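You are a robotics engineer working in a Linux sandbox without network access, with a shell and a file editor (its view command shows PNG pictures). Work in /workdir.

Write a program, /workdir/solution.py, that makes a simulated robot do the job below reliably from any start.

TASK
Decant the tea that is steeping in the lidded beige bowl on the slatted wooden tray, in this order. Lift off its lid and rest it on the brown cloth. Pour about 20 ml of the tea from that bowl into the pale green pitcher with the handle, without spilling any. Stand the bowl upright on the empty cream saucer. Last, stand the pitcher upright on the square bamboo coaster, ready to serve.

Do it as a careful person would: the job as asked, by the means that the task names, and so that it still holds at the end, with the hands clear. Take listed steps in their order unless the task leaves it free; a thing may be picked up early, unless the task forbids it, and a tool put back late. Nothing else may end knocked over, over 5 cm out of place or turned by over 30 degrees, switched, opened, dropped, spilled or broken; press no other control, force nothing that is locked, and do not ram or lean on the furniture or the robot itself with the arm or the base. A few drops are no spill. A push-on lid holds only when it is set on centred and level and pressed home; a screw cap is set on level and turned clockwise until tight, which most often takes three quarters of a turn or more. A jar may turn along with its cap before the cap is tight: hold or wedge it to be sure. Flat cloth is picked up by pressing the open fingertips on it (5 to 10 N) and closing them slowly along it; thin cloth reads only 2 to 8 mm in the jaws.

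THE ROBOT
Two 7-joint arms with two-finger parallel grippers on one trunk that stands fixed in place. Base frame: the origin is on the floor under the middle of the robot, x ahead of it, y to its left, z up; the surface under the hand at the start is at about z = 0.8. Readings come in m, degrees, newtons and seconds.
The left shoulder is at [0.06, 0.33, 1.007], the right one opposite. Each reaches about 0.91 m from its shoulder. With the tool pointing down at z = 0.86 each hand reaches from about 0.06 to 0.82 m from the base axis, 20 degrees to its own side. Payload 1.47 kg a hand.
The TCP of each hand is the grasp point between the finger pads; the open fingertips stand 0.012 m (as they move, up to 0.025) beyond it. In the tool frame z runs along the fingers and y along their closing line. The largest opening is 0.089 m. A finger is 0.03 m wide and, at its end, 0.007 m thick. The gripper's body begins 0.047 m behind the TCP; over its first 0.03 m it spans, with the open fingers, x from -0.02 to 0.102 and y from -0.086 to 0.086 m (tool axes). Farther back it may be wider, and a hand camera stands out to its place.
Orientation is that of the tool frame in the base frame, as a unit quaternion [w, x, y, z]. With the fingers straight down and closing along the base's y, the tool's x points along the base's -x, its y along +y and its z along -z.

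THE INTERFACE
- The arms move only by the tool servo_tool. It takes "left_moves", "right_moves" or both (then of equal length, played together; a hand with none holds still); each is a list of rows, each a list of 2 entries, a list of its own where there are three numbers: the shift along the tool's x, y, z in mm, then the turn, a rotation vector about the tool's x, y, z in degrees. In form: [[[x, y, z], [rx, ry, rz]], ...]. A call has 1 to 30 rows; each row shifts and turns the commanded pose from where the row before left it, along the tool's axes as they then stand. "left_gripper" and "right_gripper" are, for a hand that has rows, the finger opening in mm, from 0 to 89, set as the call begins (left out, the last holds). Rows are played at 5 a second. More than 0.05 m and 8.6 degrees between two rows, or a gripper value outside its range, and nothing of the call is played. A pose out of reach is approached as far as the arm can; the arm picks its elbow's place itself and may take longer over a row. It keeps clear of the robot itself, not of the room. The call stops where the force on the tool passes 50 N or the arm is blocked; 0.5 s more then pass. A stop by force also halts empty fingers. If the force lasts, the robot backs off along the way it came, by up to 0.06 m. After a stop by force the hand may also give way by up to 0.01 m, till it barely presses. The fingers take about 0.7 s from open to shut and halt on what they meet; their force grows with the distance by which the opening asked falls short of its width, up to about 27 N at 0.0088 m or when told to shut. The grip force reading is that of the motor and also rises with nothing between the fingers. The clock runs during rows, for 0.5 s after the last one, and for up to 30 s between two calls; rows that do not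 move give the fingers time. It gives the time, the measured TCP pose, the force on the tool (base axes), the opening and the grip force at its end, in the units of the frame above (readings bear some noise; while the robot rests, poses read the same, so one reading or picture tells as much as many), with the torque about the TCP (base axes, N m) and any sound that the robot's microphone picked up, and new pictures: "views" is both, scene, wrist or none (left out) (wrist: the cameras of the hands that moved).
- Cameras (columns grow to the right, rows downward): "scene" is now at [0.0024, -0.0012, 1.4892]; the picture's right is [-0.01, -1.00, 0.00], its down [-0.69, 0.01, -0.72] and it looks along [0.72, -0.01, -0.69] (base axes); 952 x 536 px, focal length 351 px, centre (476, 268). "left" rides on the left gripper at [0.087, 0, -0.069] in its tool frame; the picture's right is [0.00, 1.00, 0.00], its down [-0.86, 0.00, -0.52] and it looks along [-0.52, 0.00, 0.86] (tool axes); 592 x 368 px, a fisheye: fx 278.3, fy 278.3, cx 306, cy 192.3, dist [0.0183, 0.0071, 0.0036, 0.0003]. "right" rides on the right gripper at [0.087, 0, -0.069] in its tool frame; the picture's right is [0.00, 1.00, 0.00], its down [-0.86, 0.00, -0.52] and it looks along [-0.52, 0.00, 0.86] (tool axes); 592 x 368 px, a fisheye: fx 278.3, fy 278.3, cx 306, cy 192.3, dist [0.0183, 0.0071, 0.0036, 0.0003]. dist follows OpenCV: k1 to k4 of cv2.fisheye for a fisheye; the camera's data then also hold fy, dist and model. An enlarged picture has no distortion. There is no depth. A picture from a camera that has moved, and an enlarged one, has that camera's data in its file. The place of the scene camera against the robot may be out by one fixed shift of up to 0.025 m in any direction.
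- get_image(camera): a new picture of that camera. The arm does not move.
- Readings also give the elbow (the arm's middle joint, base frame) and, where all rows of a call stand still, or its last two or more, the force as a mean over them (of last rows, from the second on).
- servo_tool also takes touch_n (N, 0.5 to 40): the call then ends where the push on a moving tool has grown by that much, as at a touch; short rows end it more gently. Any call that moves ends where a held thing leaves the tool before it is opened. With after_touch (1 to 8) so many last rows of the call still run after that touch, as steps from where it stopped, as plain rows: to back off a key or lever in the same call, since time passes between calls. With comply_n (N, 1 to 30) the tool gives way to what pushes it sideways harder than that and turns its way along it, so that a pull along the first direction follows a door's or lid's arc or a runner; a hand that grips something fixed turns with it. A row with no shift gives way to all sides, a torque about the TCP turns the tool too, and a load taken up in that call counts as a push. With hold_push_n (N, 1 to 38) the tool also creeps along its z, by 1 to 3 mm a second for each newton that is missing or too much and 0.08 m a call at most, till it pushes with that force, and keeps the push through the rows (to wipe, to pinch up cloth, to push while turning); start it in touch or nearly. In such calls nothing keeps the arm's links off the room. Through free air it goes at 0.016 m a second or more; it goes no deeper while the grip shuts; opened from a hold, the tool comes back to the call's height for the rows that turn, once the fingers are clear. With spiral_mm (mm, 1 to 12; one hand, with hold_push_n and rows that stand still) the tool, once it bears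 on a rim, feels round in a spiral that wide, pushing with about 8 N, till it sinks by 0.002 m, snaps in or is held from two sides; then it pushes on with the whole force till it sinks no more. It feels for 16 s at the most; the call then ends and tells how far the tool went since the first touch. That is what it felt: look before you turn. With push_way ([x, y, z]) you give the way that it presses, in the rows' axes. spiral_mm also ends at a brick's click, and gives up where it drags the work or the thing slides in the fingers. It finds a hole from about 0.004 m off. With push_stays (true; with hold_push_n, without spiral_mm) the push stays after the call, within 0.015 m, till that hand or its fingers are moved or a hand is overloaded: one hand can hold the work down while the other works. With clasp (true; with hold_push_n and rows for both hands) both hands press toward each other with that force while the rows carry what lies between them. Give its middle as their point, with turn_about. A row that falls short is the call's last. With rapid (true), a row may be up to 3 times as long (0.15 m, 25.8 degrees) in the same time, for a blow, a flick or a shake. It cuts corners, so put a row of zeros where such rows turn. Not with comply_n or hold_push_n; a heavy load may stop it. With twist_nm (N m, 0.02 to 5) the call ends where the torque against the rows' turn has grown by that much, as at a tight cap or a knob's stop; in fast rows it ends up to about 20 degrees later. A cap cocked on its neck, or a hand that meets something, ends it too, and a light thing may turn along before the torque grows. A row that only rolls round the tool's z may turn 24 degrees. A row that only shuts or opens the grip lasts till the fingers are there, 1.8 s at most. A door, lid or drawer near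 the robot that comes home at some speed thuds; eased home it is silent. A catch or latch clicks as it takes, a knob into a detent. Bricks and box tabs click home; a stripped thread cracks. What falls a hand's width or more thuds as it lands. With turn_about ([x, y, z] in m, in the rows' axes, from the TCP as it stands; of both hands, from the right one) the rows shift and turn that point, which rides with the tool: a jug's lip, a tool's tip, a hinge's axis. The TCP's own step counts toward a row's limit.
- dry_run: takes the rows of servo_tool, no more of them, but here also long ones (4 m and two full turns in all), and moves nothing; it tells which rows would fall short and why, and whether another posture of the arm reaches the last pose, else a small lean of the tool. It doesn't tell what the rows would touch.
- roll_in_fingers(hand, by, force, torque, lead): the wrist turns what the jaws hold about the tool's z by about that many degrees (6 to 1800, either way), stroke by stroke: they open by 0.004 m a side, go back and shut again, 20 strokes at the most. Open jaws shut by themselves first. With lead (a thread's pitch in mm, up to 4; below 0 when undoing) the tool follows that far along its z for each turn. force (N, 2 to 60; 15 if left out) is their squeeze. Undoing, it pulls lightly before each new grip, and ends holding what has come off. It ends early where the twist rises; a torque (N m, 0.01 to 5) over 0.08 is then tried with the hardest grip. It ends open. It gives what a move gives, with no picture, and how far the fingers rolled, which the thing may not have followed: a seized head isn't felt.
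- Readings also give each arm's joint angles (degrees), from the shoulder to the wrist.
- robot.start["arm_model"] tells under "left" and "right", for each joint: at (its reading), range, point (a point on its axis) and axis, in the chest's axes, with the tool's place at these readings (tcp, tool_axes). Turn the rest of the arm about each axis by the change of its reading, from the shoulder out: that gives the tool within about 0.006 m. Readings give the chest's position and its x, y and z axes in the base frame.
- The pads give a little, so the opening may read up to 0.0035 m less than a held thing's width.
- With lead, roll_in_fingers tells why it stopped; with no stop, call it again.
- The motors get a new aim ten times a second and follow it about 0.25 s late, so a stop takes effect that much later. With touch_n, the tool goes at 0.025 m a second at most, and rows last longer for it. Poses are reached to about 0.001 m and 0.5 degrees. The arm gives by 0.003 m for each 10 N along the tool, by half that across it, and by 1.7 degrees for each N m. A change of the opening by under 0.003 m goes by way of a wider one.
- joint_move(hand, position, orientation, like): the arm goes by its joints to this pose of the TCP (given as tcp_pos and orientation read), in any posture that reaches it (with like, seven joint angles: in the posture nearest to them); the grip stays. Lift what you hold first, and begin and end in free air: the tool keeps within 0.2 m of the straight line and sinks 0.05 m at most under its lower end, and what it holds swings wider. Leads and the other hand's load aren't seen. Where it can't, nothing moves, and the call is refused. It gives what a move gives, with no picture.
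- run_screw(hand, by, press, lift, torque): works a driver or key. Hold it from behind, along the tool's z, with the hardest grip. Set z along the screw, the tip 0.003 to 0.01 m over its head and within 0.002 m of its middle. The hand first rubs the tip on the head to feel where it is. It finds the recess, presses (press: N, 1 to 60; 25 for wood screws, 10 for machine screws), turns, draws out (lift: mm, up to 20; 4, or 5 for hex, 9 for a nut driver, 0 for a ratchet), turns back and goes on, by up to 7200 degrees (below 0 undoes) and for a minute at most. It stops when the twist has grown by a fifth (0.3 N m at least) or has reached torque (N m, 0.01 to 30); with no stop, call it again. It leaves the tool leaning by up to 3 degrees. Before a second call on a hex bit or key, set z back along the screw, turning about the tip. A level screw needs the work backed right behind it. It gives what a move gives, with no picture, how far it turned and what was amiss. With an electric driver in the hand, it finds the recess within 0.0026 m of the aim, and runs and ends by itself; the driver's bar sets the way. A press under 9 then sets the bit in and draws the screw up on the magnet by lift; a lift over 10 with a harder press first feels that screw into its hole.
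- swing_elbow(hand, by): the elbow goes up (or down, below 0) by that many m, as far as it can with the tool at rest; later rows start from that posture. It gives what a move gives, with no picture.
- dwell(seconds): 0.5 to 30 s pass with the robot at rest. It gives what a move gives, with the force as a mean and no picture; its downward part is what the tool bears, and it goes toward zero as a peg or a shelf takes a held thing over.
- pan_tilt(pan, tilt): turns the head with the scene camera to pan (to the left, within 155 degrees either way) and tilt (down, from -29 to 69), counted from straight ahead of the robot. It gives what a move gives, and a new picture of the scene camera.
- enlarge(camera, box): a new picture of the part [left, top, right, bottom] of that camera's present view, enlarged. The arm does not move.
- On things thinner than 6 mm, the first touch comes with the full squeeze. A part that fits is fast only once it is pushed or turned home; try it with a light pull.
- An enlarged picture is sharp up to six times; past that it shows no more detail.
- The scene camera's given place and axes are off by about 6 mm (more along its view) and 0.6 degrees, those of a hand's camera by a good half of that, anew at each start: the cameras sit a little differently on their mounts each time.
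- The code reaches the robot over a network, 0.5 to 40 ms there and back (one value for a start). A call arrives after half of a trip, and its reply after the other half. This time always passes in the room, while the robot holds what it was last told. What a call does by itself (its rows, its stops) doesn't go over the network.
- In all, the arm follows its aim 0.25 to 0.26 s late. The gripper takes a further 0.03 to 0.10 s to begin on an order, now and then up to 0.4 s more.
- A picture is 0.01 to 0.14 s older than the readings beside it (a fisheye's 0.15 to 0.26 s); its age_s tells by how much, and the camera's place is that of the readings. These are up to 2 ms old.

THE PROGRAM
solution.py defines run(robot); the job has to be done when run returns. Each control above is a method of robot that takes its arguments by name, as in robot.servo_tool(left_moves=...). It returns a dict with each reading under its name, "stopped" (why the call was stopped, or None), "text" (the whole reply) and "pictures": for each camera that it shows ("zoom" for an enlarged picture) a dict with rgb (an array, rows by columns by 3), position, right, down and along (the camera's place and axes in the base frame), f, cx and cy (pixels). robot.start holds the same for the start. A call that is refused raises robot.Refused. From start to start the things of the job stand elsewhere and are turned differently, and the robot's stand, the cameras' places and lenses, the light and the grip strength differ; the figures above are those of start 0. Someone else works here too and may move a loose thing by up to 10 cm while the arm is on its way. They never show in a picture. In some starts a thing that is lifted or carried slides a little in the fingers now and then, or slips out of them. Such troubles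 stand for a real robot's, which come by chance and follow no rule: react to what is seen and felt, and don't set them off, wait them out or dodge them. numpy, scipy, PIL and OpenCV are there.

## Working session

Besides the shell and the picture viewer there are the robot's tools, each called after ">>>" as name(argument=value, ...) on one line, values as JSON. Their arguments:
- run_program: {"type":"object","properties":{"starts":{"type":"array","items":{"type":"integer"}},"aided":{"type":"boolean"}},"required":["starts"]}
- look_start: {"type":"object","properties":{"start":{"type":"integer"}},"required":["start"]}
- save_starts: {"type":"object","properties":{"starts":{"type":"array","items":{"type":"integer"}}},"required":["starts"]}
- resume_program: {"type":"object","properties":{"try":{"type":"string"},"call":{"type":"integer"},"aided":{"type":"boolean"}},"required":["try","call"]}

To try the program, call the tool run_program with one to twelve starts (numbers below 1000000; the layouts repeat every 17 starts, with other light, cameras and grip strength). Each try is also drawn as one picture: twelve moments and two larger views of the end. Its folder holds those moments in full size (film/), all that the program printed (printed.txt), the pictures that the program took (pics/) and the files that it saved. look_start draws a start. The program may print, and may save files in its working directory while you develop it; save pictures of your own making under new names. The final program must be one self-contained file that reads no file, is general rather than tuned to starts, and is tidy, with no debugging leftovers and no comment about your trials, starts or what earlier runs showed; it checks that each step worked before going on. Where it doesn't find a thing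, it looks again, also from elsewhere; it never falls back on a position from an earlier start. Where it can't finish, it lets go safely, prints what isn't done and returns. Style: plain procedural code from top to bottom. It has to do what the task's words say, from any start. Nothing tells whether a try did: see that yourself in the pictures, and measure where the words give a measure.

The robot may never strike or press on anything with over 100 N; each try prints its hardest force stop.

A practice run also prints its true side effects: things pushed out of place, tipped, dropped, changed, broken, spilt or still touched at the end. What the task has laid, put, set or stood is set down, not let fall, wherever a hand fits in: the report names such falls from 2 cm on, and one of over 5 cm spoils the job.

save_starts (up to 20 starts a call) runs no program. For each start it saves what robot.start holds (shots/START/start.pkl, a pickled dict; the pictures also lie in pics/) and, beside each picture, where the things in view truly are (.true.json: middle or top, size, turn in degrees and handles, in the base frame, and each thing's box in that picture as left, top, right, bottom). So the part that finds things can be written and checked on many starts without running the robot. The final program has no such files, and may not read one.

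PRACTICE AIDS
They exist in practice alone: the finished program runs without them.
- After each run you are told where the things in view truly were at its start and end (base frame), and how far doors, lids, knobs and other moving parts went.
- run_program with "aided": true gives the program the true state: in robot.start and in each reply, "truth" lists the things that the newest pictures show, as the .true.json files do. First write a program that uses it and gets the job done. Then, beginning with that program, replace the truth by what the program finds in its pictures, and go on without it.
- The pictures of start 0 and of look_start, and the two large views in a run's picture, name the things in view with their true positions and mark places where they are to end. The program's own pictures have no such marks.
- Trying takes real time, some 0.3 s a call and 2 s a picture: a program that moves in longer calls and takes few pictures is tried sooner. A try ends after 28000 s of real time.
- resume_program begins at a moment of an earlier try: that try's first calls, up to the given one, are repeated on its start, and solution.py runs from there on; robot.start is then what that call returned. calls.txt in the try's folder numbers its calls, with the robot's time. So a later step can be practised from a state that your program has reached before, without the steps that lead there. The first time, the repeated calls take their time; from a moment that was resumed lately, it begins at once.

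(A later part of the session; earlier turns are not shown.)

>>> run_program(starts=[55,56,54,60,61,62,63,64,65,66], aided=true)

```text
start 55: the program ran to its end; ended at 183 s after 100 calls; force stops 0; side effects: none; picture: runs/026_start55/film.png
truly, at the start (base frame, m): gaiwan lid middle [0.674, -0.227, 0.909], turned -90.0 degrees; tea cloth middle [0.563, 0.232, 0.803]; gaiwan bowl middle [0.674, -0.227, 0.878], turned -90.0 degrees; tea pitcher middle [0.291, 0.133, 0.837], turned -107.0 degrees; gaiwan saucer middle [0.756, -0.203, 0.857], turned -90.0 degrees; bamboo coaster middle [0.426, -0.178, 0.804], turned 30.0 degrees; yellow paper sheet middle [0.585, -0.57, 0.8]; burgundy satin cord middle [0.592, -0.578, 0.802]
truly, at the end (base frame, m): gaiwan lid middle [0.562, 0.234, 0.816], turned -51.0 degrees; tea cloth middle [0.563, 0.232, 0.803]; gaiwan bowl middle [0.756, -0.201, 0.882], turned -99.0 degrees; tea pitcher middle [0.433, -0.188, 0.841], turned -69.0 degrees; gaiwan saucer middle [0.755, -0.203, 0.857], turned -90.0 degrees; bamboo coaster middle [0.426, -0.178, 0.804], turned 30.0 degrees; fifth tassel lock middle [0.568, -0.241, 0.857], turned to -0.4 degrees (shut -80.0, open 80.0); fourth tassel lock middle [0.568, -0.237, 0.858], turned to -0.4 degrees (shut -80.0, open 80.0); third tassel lock middle [0.568, -0.232, 0.858], turned to -0.4 degrees (shut -80.0, open 80.0); second tassel lock middle [0.569, -0.228, 0.858], turned to -0.4 degrees (shut -80.0, open 80.0); tassel middle [0.595, -0.239, 0.858], turned to 0.2 degrees (shut -70.0, open 70.0); first tassel lock middle [0.569, -0.223, 0.857], turned to -0.4 degrees (shut -80.0, open 80.0); fifth tassel lock tip middle [0.538, -0.241, 0.841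], turned to -0.0 degrees (shut -80.0, open 80.0); tea scale tare button middle [0.502, 0.465, 0.819], slid to -0.0 (shut 0.0, open 0.002); fourth tassel lock tip middle [0.538, -0.234, 0.842], turned to -0.0 degrees (shut -80.0, open 80.0); third tassel lock tip middle [0.536, -0.226, 0.842], turned to 0.2 degrees (shut -80.0, open 80.0)
truly, parts that move: tea scale tare button slides from 0 (shut) to 2 (open) mm: -0 at the start, -0 to -0 on the way, -0 at the end; fifth tassel lock turns from -80 (shut) to 80 (open) degrees: -0.1 at the start, -0.4 to -0.1 on the way, -0.4 at the end; fourth tassel lock turns from -80 (shut) to 80 (open) degrees: -0.1 at the start, -0.4 to -0.1 on the way, -0.4 at the end; third tassel lock turns from -80 (shut) to 80 (open) degrees: -0.1 at the start, -0.4 to -0.1 on the way, -0.4 at the end; second tassel lock turns from -80 (shut) to 80 (open) degrees: -0.1 at the start, -0.4 to -0.1 on the way, -0.4 at the end; tassel turns from -70 (shut) to 70 (open) degrees: 0 at the start, 0 to 0.2 on the way, 0.2 at the end; first tassel lock turns from -80 (shut) to 80 (open) degrees: -0.1 at the start, -0.4 to -0.1 on the way, -0.4 at the end; fifth tassel lock tip turns from -80 (shut) to 80 (open) degrees: 0 at the start, 0 to 0 on the way, -0 at the end
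112 Poured 20 ml.
126 SLID bowl [8.0, 0.0, 14.0] [14.0, 0.0, 15.0] 2
163 SLID pitcher [-12.0, 0.0, 22.0] [-12.0, 1.0, 27.0] 0
183 The tea is decanted and ready to serve.

start 56: the program ran to its end; ended at 177 s after 97 calls; force stops 0; side effects: none; picture: runs/026_start56/film.png
truly, at the start (base frame, m): gaiwan lid middle [0.674, -0.176, 0.909], turned -90.0 degrees; tea cloth middle [0.563, 0.282, 0.803]; gaiwan bowl middle [0.674, -0.176, 0.878], turned -90.0 degrees; tea pitcher middle [0.458, -0.267, 0.837], turned 177.0 degrees; gaiwan saucer middle [0.756, -0.152, 0.857], turned -90.0 degrees; bamboo coaster middle [0.273, -0.329, 0.804], turned -156.0 degrees; tea cup middle [0.61, -0.005, 0.866], turned -90.0 degrees; first tassel lock tip middle [0.535, -0.161, 0.841], turned to 1.1 degrees (shut -80.0, open 80.0); second tassel lock tip middle [0.537, -0.169, 0.843], turned to 0.1 degrees (shut -80.0, open 80.0); third tassel lock tip middle [0.536, -0.176, 0.842], turned to 0.1 degrees (shut -80.0, open 80.0); tea cup middle [0.635, -0.111, 0.866], turned -90.0 degrees; first tassel lock middle [0.569, -0.173, 0.857], turned to -0.1 degrees (shut -80.0, open 80.0); second tassel lock middle [0.569, -0.177, 0.858], turned to -0.1 degrees (shut -80.0, open 80.0); green leaf middle [0.681, 0.027, 0.851], turned -90.0 degrees; third tassel lock middle [0.568, -0.182, 0.858], turned to -0.1 degrees (shut -80.0, open 80.0); fourth tassel lock tip middle [0.539, -0.183, 0.842], turned to 0.0 degrees (shut -80.0, open 80.0)
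truly, at the end (base frame, m): gaiwan lid middle [0.559, 0.283, 0.816], turned -52.0 degrees; tea cloth middle [0.563, 0.282, 0.803]; gaiwan bowl middle [0.756, -0.152, 0.882], turned -96.0 degrees; tea pitcher middle [0.274, -0.316, 0.841], turned 98.0 degrees; gaiwan saucer middle [0.755, -0.152, 0.857], turned -90.0 degrees; bamboo coaster middle [0.273, -0.329, 0.804], turned -156.0 degrees; fifth tassel lock middle [0.568, -0.191, 0.857], turned to -0.2 degrees (shut -80.0, open 80.0); fourth tassel lock middle [0.568, -0.187, 0.858], turned to -0.3 degrees (shut -80.0, open 80.0); third tassel lock middle [0.568, -0.182, 0.858], turned to -0.3 degrees (shut -80.0, open 80.0); tea scale tare button middle [0.502, 0.515, 0.819], slid to -0.0 (shut 0.0, open 0.002); second tassel lock middle [0.569, -0.177, 0.858], turned to -0.2 degrees (shut -80.0, open 80.0); tassel middle [0.595, -0.189, 0.858], turned to 0.1 degrees (shut -70.0, open 70.0); first tassel lock middle [0.569, -0.173, 0.857], turned to -0.2 degrees (shut -80.0, open 80.0); fifth tassel lock tip middle [0.538, -0.191, 0.841], turned to -0.0 degrees (shut -80.0, open 80.0); fourth tassel lock tip middle [0.538, -0.183, 0.842], turned to -0.0 degrees (shut -80.0, open 80.0); tea spoon middle [0.56, 0.43, 0.807], turned -4.0 degrees
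truly, parts that move: first tassel lock tip turns from -80 (shut) to 80 (open) degrees: 1.1 at the start, 1.1 to 1.2 on the way, 1.2 at the end; second tassel lock tip turns from -80 (shut) to 80 (open) degrees: 0.1 at the start, 0.1 to 0.2 on the way, 0.2 at the end; third tassel lock tip turns from -80 (shut) to 80 (open) degrees: 0.1 at the start, 0.1 to 0.2 on the way, 0.2 at the end; first tassel lock turns from -80 (shut) to 80 (open) degrees: -0.1 at the start, -0.2 to -0.1 on the way, -0.2 at the end; second tassel lock turns from -80 (shut) to 80 (open) degrees: -0.1 at the start, -0.2 to -0.1 on the way, -0.2 at the end; third tassel lock turns from -80 (shut) to 80 (open) degrees: -0.1 at the start, -0.3 to -0.1 on the way, -0.3 at the end; fourth tassel lock tip turns from -80 (shut) to 80 (open) degrees: 0 at the start, 0 to 0 on the way, -0 at the end; tea scale tare button slides from 0 (shut) to 2 (open) mm: -0 at the start, -0 to -0 on the way, -0 at the end
111 Poured 19 ml.
177 The tea is decanted and ready to serve.

start 54: the program ran to its end; ended at 202 s after 113 calls; force stops 0; side effects: none; picture: runs/026_start54/film.png
truly, at the start (base frame, m): gaiwan lid middle [0.674, -0.177, 0.909], turned -90.0 degrees; tea cloth middle [0.563, 0.282, 0.803]; gaiwan bowl middle [0.674, -0.177, 0.878], turned -90.0 degrees; tea pitcher middle [0.404, 0.03, 0.837], turned -91.0 degrees; gaiwan saucer middle [0.756, -0.153, 0.857], turned -90.0 degrees; bamboo coaster middle [0.469, -0.311, 0.804], turned -2.0 degrees; third tassel lock tip middle [0.536, -0.176, 0.842], turned to 0.1 degrees (shut -80.0, open 80.0); second tassel lock tip middle [0.537, -0.169, 0.843], turned to 0.1 degrees (shut -80.0, open 80.0); fourth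 tassel lock tip middle [0.538, -0.184, 0.842], turned to 0.0 degrees (shut -80.0, open 80.0); first tassel lock tip middle [0.535, -0.161, 0.841], turned to 1.1 degrees (shut -80.0, open 80.0); fifth tassel lock tip middle [0.538, -0.191, 0.84], turned to 0.0 degrees (shut -80.0, open 80.0); third tassel lock middle [0.568, -0.182, 0.858], turned to -0.1 degrees (shut -80.0, open 80.0); fourth tassel lock middle [0.568, -0.187, 0.858], turned to -0.1 degrees (shut -80.0, open 80.0); fifth tassel lock middle [0.568, -0.191, 0.857], turned to -0.1 degrees (shut -80.0, open 80.0); second tassel lock middle [0.569, -0.178, 0.858], turned to -0.1 degrees (shut -80.0, open 80.0); first tassel lock middle [0.569, -0.173, 0.857], turned to -0.1 degrees (shut -80.0, open 80.0)
truly, at the end (base frame, m): gaiwan lid middle [0.561, 0.284, 0.816], turned -51.0 degrees; tea cloth middle [0.563, 0.282, 0.803]; gaiwan bowl middle [0.756, -0.152, 0.882], turned -95.0 degrees; tea pitcher middle [0.469, -0.324, 0.841], turned -88.0 degrees; gaiwan saucer middle [0.754, -0.152, 0.857], turned -89.0 degrees; bamboo coaster middle [0.469, -0.311, 0.804], turned -2.0 degrees; fifth tassel lock middle [0.568, -0.191, 0.857], turned to -0.3 degrees (shut -80.0, open 80.0); fourth tassel lock middle [0.568, -0.187, 0.858], turned to -0.4 degrees (shut -80.0, open 80.0); third tassel lock middle [0.568, -0.182, 0.858], turned to -0.4 degrees (shut -80.0, open 80.0); tea scale tare button middle [0.502, 0.515, 0.819], slid to -0.0 (shut 0.0, open 0.002); second tassel lock middle [0.569, -0.178, 0.858], turned to -0.3 degrees (shut -80.0, open 80.0); tassel middle [0.595, -0.189, 0.858], turned to 0.2 degrees (shut -70.0, open 70.0); first tassel lock middle [0.569, -0.173, 0.857], turned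 to -0.3 degrees (shut -80.0, open 80.0); fifth tassel lock tip middle [0.538, -0.191, 0.841], turned to -0.0 degrees (shut -80.0, open 80.0); fourth tassel lock tip middle [0.538, -0.184, 0.842], turned to -0.0 degrees (shut -80.0, open 80.0); tea spoon middle [0.56, 0.43, 0.807], turned -4.0 degrees
truly, parts that move: third tassel lock tip turns from -80 (shut) to 80 (open) degrees: 0.1 at the start, 0.1 to 0.2 on the way, 0.2 at the end; second tassel lock tip turns from -80 (shut) to 80 (open) degrees: 0.1 at the start, 0.1 to 0.2 on the way, 0.2 at the end; fourth tassel lock tip turns from -80 (shut) to 80 (open) degrees: 0 at the start, 0 to 0 on the way, -0 at the end; first tassel lock tip turns from -80 (shut) to 80 (open) degrees: 1.1 at the start, 1.1 to 1.4 on the way, 1.4 at the end; fifth tassel lock tip turns from -80 (shut) to 80 (open) degrees: 0 at the start, 0 to 0 on the way, -0 at the end; third tassel lock turns from -80 (shut) to 80 (open) degrees: -0.1 at the start, -0.4 to -0.1 on the way, -0.4 at the end; fourth tassel lock turns from -80 (shut) to 80 (open) degrees: -0.1 at the start, -0.4 to -0.1 on the way, -0.4 at the end; fifth tassel lock turns from -80 (shut) to 80 (open) degrees: -0.1 at the start, -0.3 to -0.1 on the way, -0.3 at the end
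42 SLID lid [-16.0, 0.0, 27.0] [-19.0, 1.0, 25.0] 5
98 SLID bowl [5.0, 0.0, 14.0] [8.0, -1.0, 15.0] 50
131 Poured 22 ml.
143 SLID bowl [8.0, -1.0, 15.0] [14.0, 0.0, 16.0] 2
182 SLID pitcher [-13.0, 0.0, 22.0] [-13.0, 1.0, 28.0] 0
202 The tea is decanted and ready to serve.

start 60: the program ran to its end; ended at 206 s after 112 calls; force stops 0; side effects: none; picture: runs/026_start60/film.png
truly, at the start (base frame, m): gaiwan lid middle [0.724, -0.226, 0.909], turned -90.0 degrees; tea cloth middle [0.613, 0.232, 0.803]; gaiwan bowl middle [0.724, -0.226, 0.878], turned -90.0 degrees; tea pitcher middle [0.424, -0.274, 0.837], turned 88.0 degrees; gaiwan saucer middle [0.806, -0.202, 0.857], turned -90.0 degrees; bamboo coaster middle [0.421, -0.574, 0.804], turned -130.0 degrees; tea cup middle [0.66, -0.055, 0.866], turned -90.0 degrees; first tassel lock tip middle [0.585, -0.211, 0.841], turned to 1.1 degrees (shut -80.0, open 80.0); third tassel lock tip middle [0.586, -0.226, 0.842], turned to 0.1 degrees (shut -80.0, open 80.0); second tassel lock tip middle [0.587, -0.219, 0.843], turned to 0.1 degrees (shut -80.0, open 80.0); fourth tassel lock tip middle [0.589, -0.233, 0.842], turned to 0.0 degrees (shut -80.0, open 80.0); fifth tassel lock tip middle [0.588, -0.241, 0.84], turned to 0.0 degrees (shut -80.0, open 80.0)
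truly, at the end (base frame, m): gaiwan lid middle [0.613, 0.235, 0.816], turned -54.0 degrees; tea cloth middle [0.613, 0.232, 0.803]; gaiwan bowl middle [0.806, -0.201, 0.882], turned -102.0 degrees; tea pitcher middle [0.426, -0.559, 0.841], turned 67.0 degrees; gaiwan saucer middle [0.804, -0.202, 0.857], turned -89.0 degrees; bamboo coaster middle [0.421, -0.574, 0.804], turned -130.0 degrees; fifth tassel lock middle [0.618, -0.241, 0.857], turned to -0.3 degrees (shut -80.0, open 80.0); fourth tassel lock middle [0.618, -0.237, 0.858], turned to -0.3 degrees (shut -80.0, open 80.0); third tassel lock middle [0.618, -0.232, 0.858], turned to -0.3 degrees (shut -80.0, open 80.0); tea scale tare button middle [0.552, 0.465, 0.819], slid to -0.0 (shut 0.0, open 0.002); second tassel lock middle [0.619, -0.227, 0.858], turned to -0.3 degrees (shut -80.0, open 80.0); fifth tassel lock tip middle [0.588, -0.241, 0.841], turned to -0.0 degrees (shut -80.0, open 80.0); fourth tassel lock tip middle [0.588, -0.233, 0.842], turned to -0.0 degrees (shut -80.0, open 80.0); first tassel lock middle [0.619, -0.223, 0.857], turned to -0.3 degrees (shut -80.0, open 80.0); third tassel lock tip middle [0.586, -0.226, 0.842], turned to 0.2 degrees (shut -80.0, open 80.0); tassel middle [0.645, -0.239, 0.858], turned to 0.2 degrees (shut -70.0, open 70.0)
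truly, parts that move: first tassel lock tip turns from -80 (shut) to 80 (open) degrees: 1.1 at the start, 1.1 to 1.3 on the way, 1.3 at the end; third tassel lock tip turns from -80 (shut) to 80 (open) degrees: 0.1 at the start, 0.1 to 0.2 on the way, 0.2 at the end; second tassel lock tip turns from -80 (shut) to 80 (open) degrees: 0.1 at the start, 0.1 to 0.2 on the way, 0.2 at the end; fourth tassel lock tip turns from -80 (shut) to 80 (open) degrees: 0 at the start, 0 to 0 on the way, -0 at the end; fifth tassel lock tip turns from -80 (shut) to 80 (open) degrees: 0 at the start, 0 to 0 on the way, -0 at the end; tea scale tare button slides from 0 (shut) to 2 (open) mm: -0 at the start, -0 to -0 on the way, -0 at the end; third tassel lock turns from -80 (shut) to 80 (open) degrees: -0.1 at the start, -0.3 to -0.1 on the way, -0.3 at the end; second tassel lock turns from -80 (shut) to 80 (open) degrees: -0.1 at the start, -0.3 to -0.1 on the way, -0.3 at the end
104 SLID bowl [8.0, -1.0, 14.0] [10.0, -1.0, 15.0] 49
134 Poured 20 ml.
206 The tea is decanted and ready to serve.

start 61: the program ran to its end; ended at 206 s after 132 calls; force stops 0; side effects: pitcher tipped; spilled 20 ml or g; spilled 20 ml, and the words allow no drop; something was spilt; picture: runs/026_start61/film.png
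truly, at the start (base frame, m): gaiwan lid middle [0.674, -0.227, 0.909], turned -90.0 degrees; tea cloth middle [0.563, 0.232, 0.803]; gaiwan bowl middle [0.674, -0.227, 0.878], turned -90.0 degrees; tea pitcher middle [0.392, 0.028, 0.837], turned -98.0 degrees; gaiwan saucer middle [0.756, -0.203, 0.857], turned -90.0 degrees; bamboo coaster middle [0.472, -0.278, 0.804], turned 43.0 degrees; third tassel lock tip middle [0.536, -0.226, 0.842], turned to 0.1 degrees (shut -80.0, open 80.0); fourth tassel lock tip middle [0.538, -0.234, 0.842], turned to 0.0 degrees (shut -80.0, open 80.0); fifth tassel lock tip middle [0.538, -0.241, 0.84], turned to 0.0 degrees (shut -80.0, open 80.0); second tassel lock tip middle [0.537, -0.219, 0.843], turned to 0.1 degrees (shut -80.0, open 80.0); fourth tassel lock middle [0.568, -0.237, 0.858], turned to -0.1 degrees (shut -80.0, open 80.0); first tassel lock tip middle [0.535, -0.211, 0.841], turned to 1.1 degrees (shut -80.0, open 80.0); third tassel lock middle [0.568, -0.232, 0.858], turned to -0.1 degrees (shut -80.0, open 80.0); fifth tassel lock middle [0.568, -0.241, 0.857], turned to -0.1 degrees (shut -80.0, open 80.0); second tassel lock middle [0.569, -0.228, 0.858], turned to -0.1 degrees (shut -80.0, open 80.0); first tassel lock middle [0.569, -0.223, 0.857], turned to -0.1 degrees (shut -80.0, open 80.0)
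truly, at the end (base frame, m): gaiwan lid middle [0.563, 0.233, 0.816], turned -53.0 degrees; tea cloth middle [0.563, 0.232, 0.803]; gaiwan bowl middle [0.755, -0.205, 0.882], turned -99.0 degrees; tea pitcher middle [0.294, 0.06, 0.831], turned -170.0 degrees; gaiwan saucer middle [0.756, -0.203, 0.857], turned -90.0 degrees; bamboo coaster middle [0.472, -0.278, 0.804], turned 43.0 degrees; fifth tassel lock middle [0.568, -0.241, 0.857], turned to -1.0 degrees (shut -80.0, open 80.0); fourth tassel lock middle [0.568, -0.237, 0.858], turned to -1.0 degrees (shut -80.0, open 80.0); third tassel lock middle [0.568, -0.232, 0.858], turned to -1.0 degrees (shut -80.0, open 80.0); second tassel lock middle [0.569, -0.228, 0.858], turned to -1.0 degrees (shut -80.0, open 80.0); first tassel lock middle [0.569, -0.223, 0.857], turned to -0.9 degrees (shut -80.0, open 80.0); tassel middle [0.595, -0.239, 0.858], turned to 0.6 degrees (shut -70.0, open 70.0); fifth tassel lock tip middle [0.537, -0.241, 0.841], turned to -0.1 degrees (shut -80.0, open 80.0); fourth tassel lock tip middle [0.538, -0.234, 0.842], turned to -0.1 degrees (shut -80.0, open 80.0); tea scale tare button middle [0.502, 0.465, 0.819], slid to -0.0 (shut 0.0, open 0.002); third tassel lock tip middle [0.536, -0.226, 0.842], turned to 0.3 degrees (shut -80.0, open 80.0)
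truly, parts that move: third tassel lock tip turns from -80 (shut) to 80 (open) degrees: 0.1 at the start, 0.1 to 0.3 on the way, 0.3 at the end; fourth tassel lock tip turns from -80 (shut) to 80 (open) degrees: 0 at the start, -0.1 to 0 on the way, -0.1 at the end; fifth tassel lock tip turns from -80 (shut) to 80 (open) degrees: 0 at the start, -0.1 to 0 on the way, -0.1 at the end; second tassel lock tip turns from -80 (shut) to 80 (open) degrees: 0.1 at the start, 0.1 to 0.3 on the way, 0.3 at the end; fourth tassel lock turns from -80 (shut) to 80 (open) degrees: -0.1 at the start, -1 to -0.1 on the way, -1 at the end; first tassel lock tip turns from -80 (shut) to 80 (open) degrees: 1.1 at the start, 1.1 to 1.5 on the way, 1.5 at the end; third tassel lock turns from -80 (shut) to 80 (open) degrees: -0.1 at the start, -1 to -0.1 on the way, -1 at the end; fifth tassel lock turns from -80 (shut) to 80 (open) degrees: -0.1 at the start, -1 to -0.1 on the way, -1 at the end
110 SLID bowl [2.0, 0.0, 12.0] [5.0, 0.0, 13.0] 1
112 Poured 19 ml.
158 STOP stand_pitcher/sight stopped in row 8 (right hand): the held thing left the tool; the commanded pose is now the measured one
158 SLID pitcher [-14.0, 0.0, 24.0] [133.0, -147.0, 107.0] 82
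158 stand_pitcher: the pitcher is not in the fingers
174 stand_pitcher: can't see the pitcher
188 stand_pitcher: can't see the pitcher
201 stand_pitcher: can't see the pitcher
206 Not done: pitcher on the coaster.

start 62: the program ran to its end; ended at 181 s after 135 calls; force stops 0; side effects: gaiwan tipped; picture: runs/026_start62/film.png
truly, at the start (base frame, m): gaiwan lid middle [0.674, -0.177, 0.909], turned -90.0 degrees; tea cloth middle [0.563, 0.282, 0.803]; gaiwan bowl middle [0.674, -0.177, 0.878], turned -90.0 degrees; tea pitcher middle [0.444, -0.098, 0.837], turned 175.0 degrees; gaiwan saucer middle [0.756, -0.153, 0.857], turned -90.0 degrees; bamboo coaster middle [0.326, -0.238, 0.804], turned 73.0 degrees; fifth tassel lock tip middle [0.538, -0.191, 0.84], turned to 0.0 degrees (shut -80.0, open 80.0); fourth tassel lock tip middle [0.538, -0.184, 0.842], turned to 0.0 degrees (shut -80.0, open 80.0); third tassel lock tip middle [0.536, -0.176, 0.842], turned to 0.1 degrees (shut -80.0, open 80.0); fifth tassel lock middle [0.568, -0.191, 0.857], turned to -0.1 degrees (shut -80.0, open 80.0); fourth tassel lock middle [0.568, -0.187, 0.858], turned to -0.1 degrees (shut -80.0, open 80.0); second tassel lock tip middle [0.537, -0.169, 0.843], turned to 0.1 degrees (shut -80.0, open 80.0); third tassel lock middle [0.568, -0.182, 0.858], turned to -0.1 degrees (shut -80.0, open 80.0); first tassel lock tip middle [0.535, -0.161, 0.841], turned to 1.1 degrees (shut -80.0, open 80.0); first tassel lock middle [0.569, -0.173, 0.857], turned to -0.1 degrees (shut -80.0, open 80.0); tassel middle [0.595, -0.189, 0.858], turned to 0.0 degrees (shut -70.0, open 70.0)
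truly, at the end (base frame, m): gaiwan lid middle [0.564, 0.282, 0.816], turned -53.0 degrees; tea cloth middle [0.563, 0.282, 0.803]; gaiwan bowl middle [0.464, -0.116, 0.9], turned 5.0 degrees; tea pitcher middle [0.443, -0.097, 0.837], turned 175.0 degrees; gaiwan saucer middle [0.756, -0.153, 0.857], turned -90.0 degrees; bamboo coaster middle [0.326, -0.238, 0.804], turned 73.0 degrees; fifth tassel lock middle [0.568, -0.191, 0.857], turned to 3.1 degrees (shut -80.0, open 80.0); fourth tassel lock middle [0.568, -0.186, 0.858], turned to 3.2 degrees (shut -80.0, open 80.0); third tassel lock middle [0.568, -0.182, 0.858], turned to 3.2 degrees (shut -80.0, open 80.0); tea scale tare button middle [0.502, 0.515, 0.819], slid to -0.0 (shut 0.0, open 0.002); second tassel lock middle [0.569, -0.177, 0.858], turned to 3.1 degrees (shut -80.0, open 80.0); tassel middle [0.595, -0.189, 0.859], turned to -2.2 degrees (shut -70.0, open 70.0); first tassel lock middle [0.57, -0.173, 0.857], turned to 3.0 degrees (shut -80.0, open 80.0); fifth tassel lock tip middle [0.539, -0.19, 0.839], turned to 2.7 degrees (shut -80.0, open 80.0); fourth tassel lock tip middle [0.539, -0.183, 0.842], turned to -0.5 degrees (shut -80.0, open 80.0); tea spoon middle [0.56, 0.43, 0.807], turned -4.0 degrees
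truly, parts that move: fifth tassel lock tip turns from -80 (shut) to 80 (open) degrees: 0 at the start, 0 to 23.1 on the way, 2.7 at the end; fourth tassel lock tip turns from -80 (shut) to 80 (open) degrees: 0 at the start, -0.5 to 0 on the way, -0.5 at the end; third tassel lock tip turns from -80 (shut) to 80 (open) degrees: 0.1 at the start, 0.1 to 0.5 on the way, 0.5 at the end; fifth tassel lock turns from -80 (shut) to 80 (open) degrees: -0.1 at the start, -0.3 to 3.1 on the way, 3.1 at the end; fourth tassel lock turns from -80 (shut) to 80 (open) degrees: -0.1 at the start, -0.3 to 3.2 on the way, 3.2 at the end; second tassel lock tip turns from -80 (shut) to 80 (open) degrees: 0.1 at the start, 0.1 to 0.5 on the way, 0.5 at the end; third tassel lock turns from -80 (shut) to 80 (open) degrees: -0.1 at the start, -0.3 to 3.2 on the way, 3.2 at the end; first tassel lock tip turns from -80 (shut) to 80 (open) degrees: 1.1 at the start, 1.1 to 2.4 on the way, 2.4 at the end
44 SLID lid [-16.0, 0.0, 26.0] [-19.0, -1.0, 25.0] 6
93 SLID bowl [7.0, -1.0, 13.0] [16.0, 0.0, 16.0] 33
100 STOP pour_tea/tip_bowl stopped in row 10 (right hand): the held thing left the tool; the commanded pose is now the measured one
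100 SLID bowl [16.0, 0.0, 17.0] [46.0, 5.0, 51.0] 73
100 pour_tea: the bowl is not in the fingers
132 pour_tea: can't get a steady view of the bowl
157 pour_tea: can't get a steady view of the bowl
176 pour_tea: can't get a steady view of the bowl
181 Not done: tea in the pitcher, bowl on the saucer, pitcher on the coaster.

start 63: the program ran to its end; ended at 197 s after 140 calls; force stops 0; side effects: gaiwan tipped; picture: runs/026_start63/film.png
truly, at the start (base frame, m): gaiwan lid middle [0.674, -0.226, 0.909], turned -90.0 degrees; tea cloth middle [0.563, 0.232, 0.803]; gaiwan bowl middle [0.674, -0.226, 0.878], turned -90.0 degrees; tea pitcher middle [0.315, 0.162, 0.837], turned -42.0 degrees; gaiwan saucer middle [0.756, -0.202, 0.857], turned -90.0 degrees; bamboo coaster middle [0.441, -0.324, 0.804], turned 161.0 degrees; third tassel lock tip middle [0.536, -0.226, 0.842], turned to 0.1 degrees (shut -80.0, open 80.0); second tassel lock tip middle [0.537, -0.219, 0.843], turned to 0.1 degrees (shut -80.0, open 80.0); first tassel lock tip middle [0.535, -0.211, 0.841], turned to 1.1 degrees (shut -80.0, open 80.0); fourth tassel lock tip middle [0.539, -0.233, 0.842], turned to 0.0 degrees (shut -80.0, open 80.0); fifth tassel lock tip middle [0.538, -0.241, 0.84], turned to 0.0 degrees (shut -80.0, open 80.0); third tassel lock middle [0.568, -0.232, 0.858], turned to -0.1 degrees (shut -80.0, open 80.0); second tassel lock middle [0.569, -0.227, 0.858], turned to -0.1 degrees (shut -80.0, open 80.0); fifth tassel lock middle [0.568, -0.241, 0.857], turned to -0.1 degrees (shut -80.0, open 80.0); first tassel lock middle [0.569, -0.223, 0.857], turned to -0.1 degrees (shut -80.0, open 80.0); tea cup middle [0.61, -0.055,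 0.866], turned -90.0 degrees
truly, at the end (base frame, m): gaiwan lid middle [0.563, 0.235, 0.816], turned -53.0 degrees; tea cloth middle [0.563, 0.232, 0.803]; gaiwan bowl middle [0.313, 0.155, 0.9], turned -7.0 degrees; tea pitcher middle [0.315, 0.162, 0.837], turned -42.0 degrees; gaiwan saucer middle [0.756, -0.202, 0.857], turned -90.0 degrees; bamboo coaster middle [0.441, -0.324, 0.804], turned 161.0 degrees; fifth tassel lock middle [0.568, -0.241, 0.857], turned to -0.3 degrees (shut -80.0, open 80.0); fourth tassel lock middle [0.568, -0.237, 0.858], turned to -0.3 degrees (shut -80.0, open 80.0); third tassel lock middle [0.568, -0.232, 0.858], turned to -0.3 degrees (shut -80.0, open 80.0); second tassel lock middle [0.569, -0.227, 0.858], turned to -0.3 degrees (shut -80.0, open 80.0); tassel middle [0.595, -0.239, 0.858], turned to 0.1 degrees (shut -70.0, open 70.0); first tassel lock middle [0.569, -0.223, 0.857], turned to -0.2 degrees (shut -80.0, open 80.0); fifth tassel lock tip middle [0.538, -0.241, 0.841], turned to -0.0 degrees (shut -80.0, open 80.0); fourth tassel lock tip middle [0.539, -0.233, 0.842], turned to -0.0 degrees (shut -80.0, open 80.0); tea scale tare button middle [0.502, 0.465, 0.819], slid to -0.0 (shut 0.0, open 0.002); third tassel lock tip middle [0.536, -0.226, 0.842], turned to 0.2 degrees (shut -80.0, open 80.0)
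truly, parts that move: third tassel lock tip turns from -80 (shut) to 80 (open) degrees: 0.1 at the start, 0.1 to 0.2 on the way, 0.2 at the end; second tassel lock tip turns from -80 (shut) to 80 (open) degrees: 0.1 at the start, 0.1 to 0.2 on the way, 0.2 at the end; first tassel lock tip turns from -80 (shut) to 80 (open) degrees: 1.1 at the start, 1.1 to 1.2 on the way, 1.2 at the end; fourth tassel lock tip turns from -80 (shut) to 80 (open) degrees: 0 at the start, 0 to 0 on the way, -0 at the end; fifth tassel lock tip turns from -80 (shut) to 80 (open) degrees: 0 at the start, 0 to 0 on the way, -0 at the end; third tassel lock turns from -80 (shut) to 80 (open) degrees: -0.1 at the start, -0.3 to -0.1 on the way, -0.3 at the end; second tassel lock turns from -80 (shut) to 80 (open) degrees: -0.1 at the start, -0.3 to -0.1 on the way, -0.3 at the end; fifth tassel lock turns from -80 (shut) to 80 (open) degrees: -0.1 at the start, -0.3 to -0.1 on the way, -0.3 at the end
103 SLID bowl [8.0, -1.0, 15.0] [38.0, 0.0, 34.0] 93
104 STOP pour_tea/tip_bowl stopped in row 1 (right hand): the held thing left the tool; the commanded pose is now the measured one
104 SLID bowl [40.0, -1.0, 34.0] [42.0, 0.0, 40.0] 75
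104 pour_tea: the bowl is not in the fingers
122 pour_tea: can't see the bowl
162 pour_tea: can't get a steady view of the bowl
192 pour_tea: can't get a steady view of the bowl
196 Not done: tea in the pitcher, bowl on the saucer, pitcher on the coaster.

start 64: the program ran to its end; ended at 200 s after 107 calls; force stops 0; side effects: none; picture: runs/026_start64/film.png
truly, at the start (base frame, m): gaiwan lid middle [0.674, -0.127, 0.909], turned -90.0 degrees; tea cloth middle [0.563, 0.332, 0.803]; gaiwan bowl middle [0.674, -0.127, 0.878], turned -90.0 degrees; tea pitcher middle [0.332, -0.075, 0.837], turned 67.0 degrees; gaiwan saucer middle [0.756, -0.103, 0.857], turned -90.0 degrees; bamboo coaster middle [0.295, -0.279, 0.804], turned 92.0 degrees; tea cup middle [0.61, 0.045, 0.866], turned -90.0 degrees; third tassel lock tip middle [0.536, -0.126, 0.842], turned to 0.1 degrees (shut -80.0, open 80.0); fourth tassel lock tip middle [0.539, -0.134, 0.842], turned to 0.0 degrees (shut -80.0, open 80.0); fifth tassel lock tip middle [0.538, -0.141, 0.84], turned to 0.0 degrees (shut -80.0, open 80.0); second tassel lock tip middle [0.537, -0.119, 0.843], turned to 0.1 degrees (shut -80.0, open 80.0); fourth tassel lock middle [0.568, -0.137, 0.858], turned to -0.1 degrees (shut -80.0, open 80.0); third tassel lock middle [0.568, -0.132, 0.858], turned to -0.1 degrees (shut -80.0, open 80.0); fifth tassel lock middle [0.568, -0.141, 0.857], turned to -0.1 degrees (shut -80.0, open 80.0); second tassel lock middle [0.569, -0.128, 0.858], turned to -0.1 degrees (shut -80.0, open 80.0); first tassel lock tip middle [0.535, -0.111, 0.841], turned to 1.1 degrees (shut -80.0, open 80.0)
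truly, at the end (base frame, m): gaiwan lid middle [0.565, 0.331, 0.816], turned -88.0 degrees; tea cloth middle [0.563, 0.332, 0.803]; gaiwan bowl middle [0.757, -0.102, 0.882], turned -93.0 degrees; tea pitcher middle [0.292, -0.263, 0.841], turned 98.0 degrees; gaiwan saucer middle [0.756, -0.103, 0.857], turned -90.0 degrees; bamboo coaster middle [0.295, -0.279, 0.804], turned 92.0 degrees; tea spoon middle [0.56, 0.48, 0.807], turned -4.0 degrees; tea scale tare button middle [0.502, 0.565, 0.819], slid to -0.0 (shut 0.0, open 0.002); yellow paper sheet middle [0.585, -0.47, 0.8]; fifth tassel lock middle [0.568, -0.141, 0.857], turned to -0.3 degrees (shut -80.0, open 80.0); fourth tassel lock middle [0.568, -0.137, 0.858], turned to -0.4 degrees (shut -80.0, open 80.0); burgundy satin cord middle [0.592, -0.478, 0.802]; third tassel lock middle [0.568, -0.132, 0.858], turned to -0.4 degrees (shut -80.0, open 80.0)
truly, parts that move: third tassel lock tip turns from -80 (shut) to 80 (open) degrees: 0.1 at the start, 0.1 to 0.2 on the way, 0.2 at the end; fourth tassel lock tip turns from -80 (shut) to 80 (open) degrees: 0 at the start, 0 to 0 on the way, -0 at the end; fifth tassel lock tip turns from -80 (shut) to 80 (open) degrees: 0 at the start, 0 to 0 on the way, -0 at the end; second tassel lock tip turns from -80 (shut) to 80 (open) degrees: 0.1 at the start, 0.1 to 0.2 on the way, 0.2 at the end; fourth tassel lock turns from -80 (shut) to 80 (open) degrees: -0.1 at the start, -0.4 to -0.1 on the way, -0.4 at the end; third tassel lock turns from -80 (shut) to 80 (open) degrees: -0.1 at the start, -0.4 to -0.1 on the way, -0.4 at the end; fifth tassel lock turns from -80 (shut) to 80 (open) degrees: -0.1 at the start, -0.3 to -0.1 on the way, -0.3 at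 the end; second tassel lock turns from -80 (shut) to 80 (open) degrees: -0.1 at the start, -0.3 to -0.1 on the way, -0.3 at the end
131 Poured 21 ml.
200 The tea is decanted and ready to serve.

start 65: the program ran to its end; ended at 179 s after 97 calls; force stops 0; side effects: none; picture: runs/026_start65/film.png
truly, at the start (base frame, m): gaiwan lid middle [0.674, -0.227, 0.909], turned -90.0 degrees; tea cloth middle [0.563, 0.232, 0.803]; gaiwan bowl middle [0.674, -0.227, 0.878], turned -90.0 degrees; tea pitcher middle [0.379, -0.041, 0.837], turned -88.0 degrees; gaiwan saucer middle [0.756, -0.203, 0.857], turned -90.0 degrees; bamboo coaster middle [0.337, -0.251, 0.804], turned -55.0 degrees; tea cup middle [0.61, -0.055, 0.866], turned -90.0 degrees; third tassel lock tip middle [0.536, -0.226, 0.842], turned to 0.1 degrees (shut -80.0, open 80.0); fifth tassel lock tip middle [0.538, -0.241, 0.84], turned to 0.0 degrees (shut -80.0, open 80.0); fourth tassel lock tip middle [0.538, -0.234, 0.842], turned to 0.0 degrees (shut -80.0, open 80.0); second tassel lock tip middle [0.537, -0.219, 0.843], turned to 0.1 degrees (shut -80.0, open 80.0); fourth tassel lock middle [0.568, -0.237, 0.858], turned to -0.1 degrees (shut -80.0, open 80.0); fifth tassel lock middle [0.568, -0.241, 0.857], turned to -0.1 degrees (shut -80.0, open 80.0); third tassel lock middle [0.568, -0.232, 0.858], turned to -0.1 degrees (shut -80.0, open 80.0); first tassel lock tip middle [0.535, -0.211, 0.841], turned to 1.1 degrees (shut -80.0, open 80.0); second tassel lock middle [0.569, -0.228, 0.858], turned to -0.1 degrees (shut -80.0, open 80.0)
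truly, at the end (base frame, m): gaiwan lid middle [0.564, 0.236, 0.816], turned -51.0 degrees; tea cloth middle [0.563, 0.232, 0.803]; gaiwan bowl middle [0.755, -0.201, 0.882], turned -100.0 degrees; tea pitcher middle [0.34, -0.264, 0.841], turned -77.0 degrees; gaiwan saucer middle [0.754, -0.202, 0.857], turned -89.0 degrees; bamboo coaster middle [0.337, -0.251, 0.804], turned -55.0 degrees; fifth tassel lock middle [0.568, -0.241, 0.857], turned to -0.4 degrees (shut -80.0, open 80.0); fourth tassel lock middle [0.568, -0.237, 0.858], turned to -0.4 degrees (shut -80.0, open 80.0); third tassel lock middle [0.568, -0.232, 0.858], turned to -0.4 degrees (shut -80.0, open 80.0); second tassel lock middle [0.569, -0.228, 0.858], turned to -0.4 degrees (shut -80.0, open 80.0); tassel middle [0.595, -0.239, 0.858], turned to 0.2 degrees (shut -70.0, open 70.0); first tassel lock middle [0.569, -0.223, 0.857], turned to -0.3 degrees (shut -80.0, open 80.0); fifth tassel lock tip middle [0.538, -0.241, 0.841], turned to -0.0 degrees (shut -80.0, open 80.0); tea scale tare button middle [0.502, 0.465, 0.819], slid to -0.0 (shut 0.0, open 0.002); fourth tassel lock tip middle [0.538, -0.234, 0.842], turned to -0.0 degrees (shut -80.0, open 80.0); third tassel lock tip middle [0.536, -0.226, 0.842], turned to 0.2 degrees (shut -80.0, open 80.0)
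truly, parts that move: third tassel lock tip turns from -80 (shut) to 80 (open) degrees: 0.1 at the start, 0.1 to 0.2 on the way, 0.2 at the end; fifth tassel lock tip turns from -80 (shut) to 80 (open) degrees: 0 at the start, 0 to 0 on the way, -0 at the end; fourth tassel lock tip turns from -80 (shut) to 80 (open) degrees: 0 at the start, 0 to 0 on the way, -0 at the end; second tassel lock tip turns from -80 (shut) to 80 (open) degrees: 0.1 at the start, 0.1 to 0.2 on the way, 0.2 at the end; fourth tassel lock turns from -80 (shut) to 80 (open) degrees: -0.1 at the start, -0.4 to -0.1 on the way, -0.4 at the end; fifth tassel lock turns from -80 (shut) to 80 (open) degrees: -0.1 at the start, -0.4 to -0.1 on the way, -0.4 at the end; third tassel lock turns from -80 (shut) to 80 (open) degrees: -0.1 at the start, -0.4 to -0.1 on the way, -0.4 at the end; first tassel lock tip turns from -80 (shut) to 80 (open) degrees: 1.1 at the start, 1.1 to 1.3 on the way, 1.3 at the end
109 Poured 20 ml.
179 The tea is decanted and ready to serve.

start 66: the program ran to its end; ended at 183 s after 97 calls; force stops 0; side effects: none; picture: runs/026_start66/film.png
truly, at the start (base frame, m): gaiwan lid middle [0.674, -0.177, 0.909], turned -90.0 degrees; tea cloth middle [0.563, 0.282, 0.803]; gaiwan bowl middle [0.674, -0.177, 0.878], turned -90.0 degrees; tea pitcher middle [0.375, 0.056, 0.837], turned 8.0 degrees; gaiwan saucer middle [0.756, -0.153, 0.857], turned -90.0 degrees; bamboo coaster middle [0.272, -0.112, 0.804], turned -155.0 degrees; third tassel lock tip middle [0.536, -0.176, 0.842], turned to 0.1 degrees (shut -80.0, open 80.0); second tassel lock tip middle [0.537, -0.169, 0.843], turned to 0.1 degrees (shut -80.0, open 80.0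); fourth tassel lock tip middle [0.538, -0.184, 0.842], turned to 0.0 degrees (shut -80.0, open 80.0); fifth tassel lock tip middle [0.538, -0.191, 0.84], turned to 0.0 degrees (shut -80.0, open 80.0); first tassel lock tip middle [0.535, -0.161, 0.841], turned to 1.1 degrees (shut -80.0, open 80.0); third tassel lock middle [0.568, -0.182, 0.858], turned to -0.1 degrees (shut -80.0, open 80.0); fifth tassel lock middle [0.568, -0.191, 0.857], turned to -0.1 degrees (shut -80.0, open 80.0); first tassel lock middle [0.569, -0.173, 0.857], turned to -0.1 degrees (shut -80.0, open 80.0); tassel middle [0.595, -0.189, 0.858], turned to 0.0 degrees (shut -70.0, open 70.0); tea cup middle [0.61, -0.005, 0.866], turned -90.0 degrees
truly, at the end (base frame, m): gaiwan lid middle [0.562, 0.287, 0.816], turned -53.0 degrees; tea cloth middle [0.563, 0.282, 0.803]; gaiwan bowl middle [0.757, -0.15, 0.882], turned -95.0 degrees; tea pitcher middle [0.286, -0.122, 0.841], turned -38.0 degrees; gaiwan saucer middle [0.756, -0.152, 0.857], turned -90.0 degrees; bamboo coaster middle [0.272, -0.112, 0.804], turned -155.0 degrees; fifth tassel lock middle [0.568, -0.191, 0.857], turned to -0.3 degrees (shut -80.0, open 80.0); fourth tassel lock middle [0.568, -0.187, 0.858], turned to -0.4 degrees (shut -80.0, open 80.0); tea scale tare button middle [0.502, 0.515, 0.819], slid to -0.0 (shut 0.0, open 0.002); third tassel lock middle [0.568, -0.182, 0.858], turned to -0.4 degrees (shut -80.0, open 80.0); second tassel lock middle [0.569, -0.178, 0.858], turned to -0.4 degrees (shut -80.0, open 80.0); tassel middle [0.595, -0.189, 0.858], turned to 0.2 degrees (shut -70.0, open 70.0); first tassel lock middle [0.569, -0.173, 0.857], turned to -0.3 degrees (shut -80.0, open 80.0);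 fifth tassel lock tip middle [0.538, -0.191, 0.841], turned to -0.0 degrees (shut -80.0, open 80.0); fourth tassel lock tip middle [0.538, -0.184, 0.842], turned to -0.0 degrees (shut -80.0, open 80.0); tea spoon middle [0.56, 0.43, 0.807], turned -4.0 degrees
truly, parts that move: third tassel lock tip turns from -80 (shut) to 80 (open) degrees: 0.1 at the start, 0.1 to 0.2 on the way, 0.2 at the end; second tassel lock tip turns from -80 (shut) to 80 (open) degrees: 0.1 at the start, 0.1 to 0.2 on the way, 0.2 at the end; fourth tassel lock tip turns from -80 (shut) to 80 (open) degrees: 0 at the start, 0 to 0 on the way, -0 at the end; fifth tassel lock tip turns from -80 (shut) to 80 (open) degrees: 0 at the start, 0 to 0 on the way, -0 at the end; first tassel lock tip turns from -80 (shut) to 80 (open) degrees: 1.1 at the start, 1.1 to 1.3 on the way, 1.3 at the end; third tassel lock turns from -80 (shut) to 80 (open) degrees: -0.1 at the start, -0.4 to -0.1 on the way, -0.4 at the end; fifth tassel lock turns from -80 (shut) to 80 (open) degrees: -0.1 at the start, -0.3 to -0.1 on the way, -0.3 at the end; first tassel lock turns from -80 (shut) to 80 (open) degrees: -0.1 at the start, -0.3 to -0.1 on the way, -0.3 at the end
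112 Poured 21 ml.
183 The tea is decanted and ready to serve.
```

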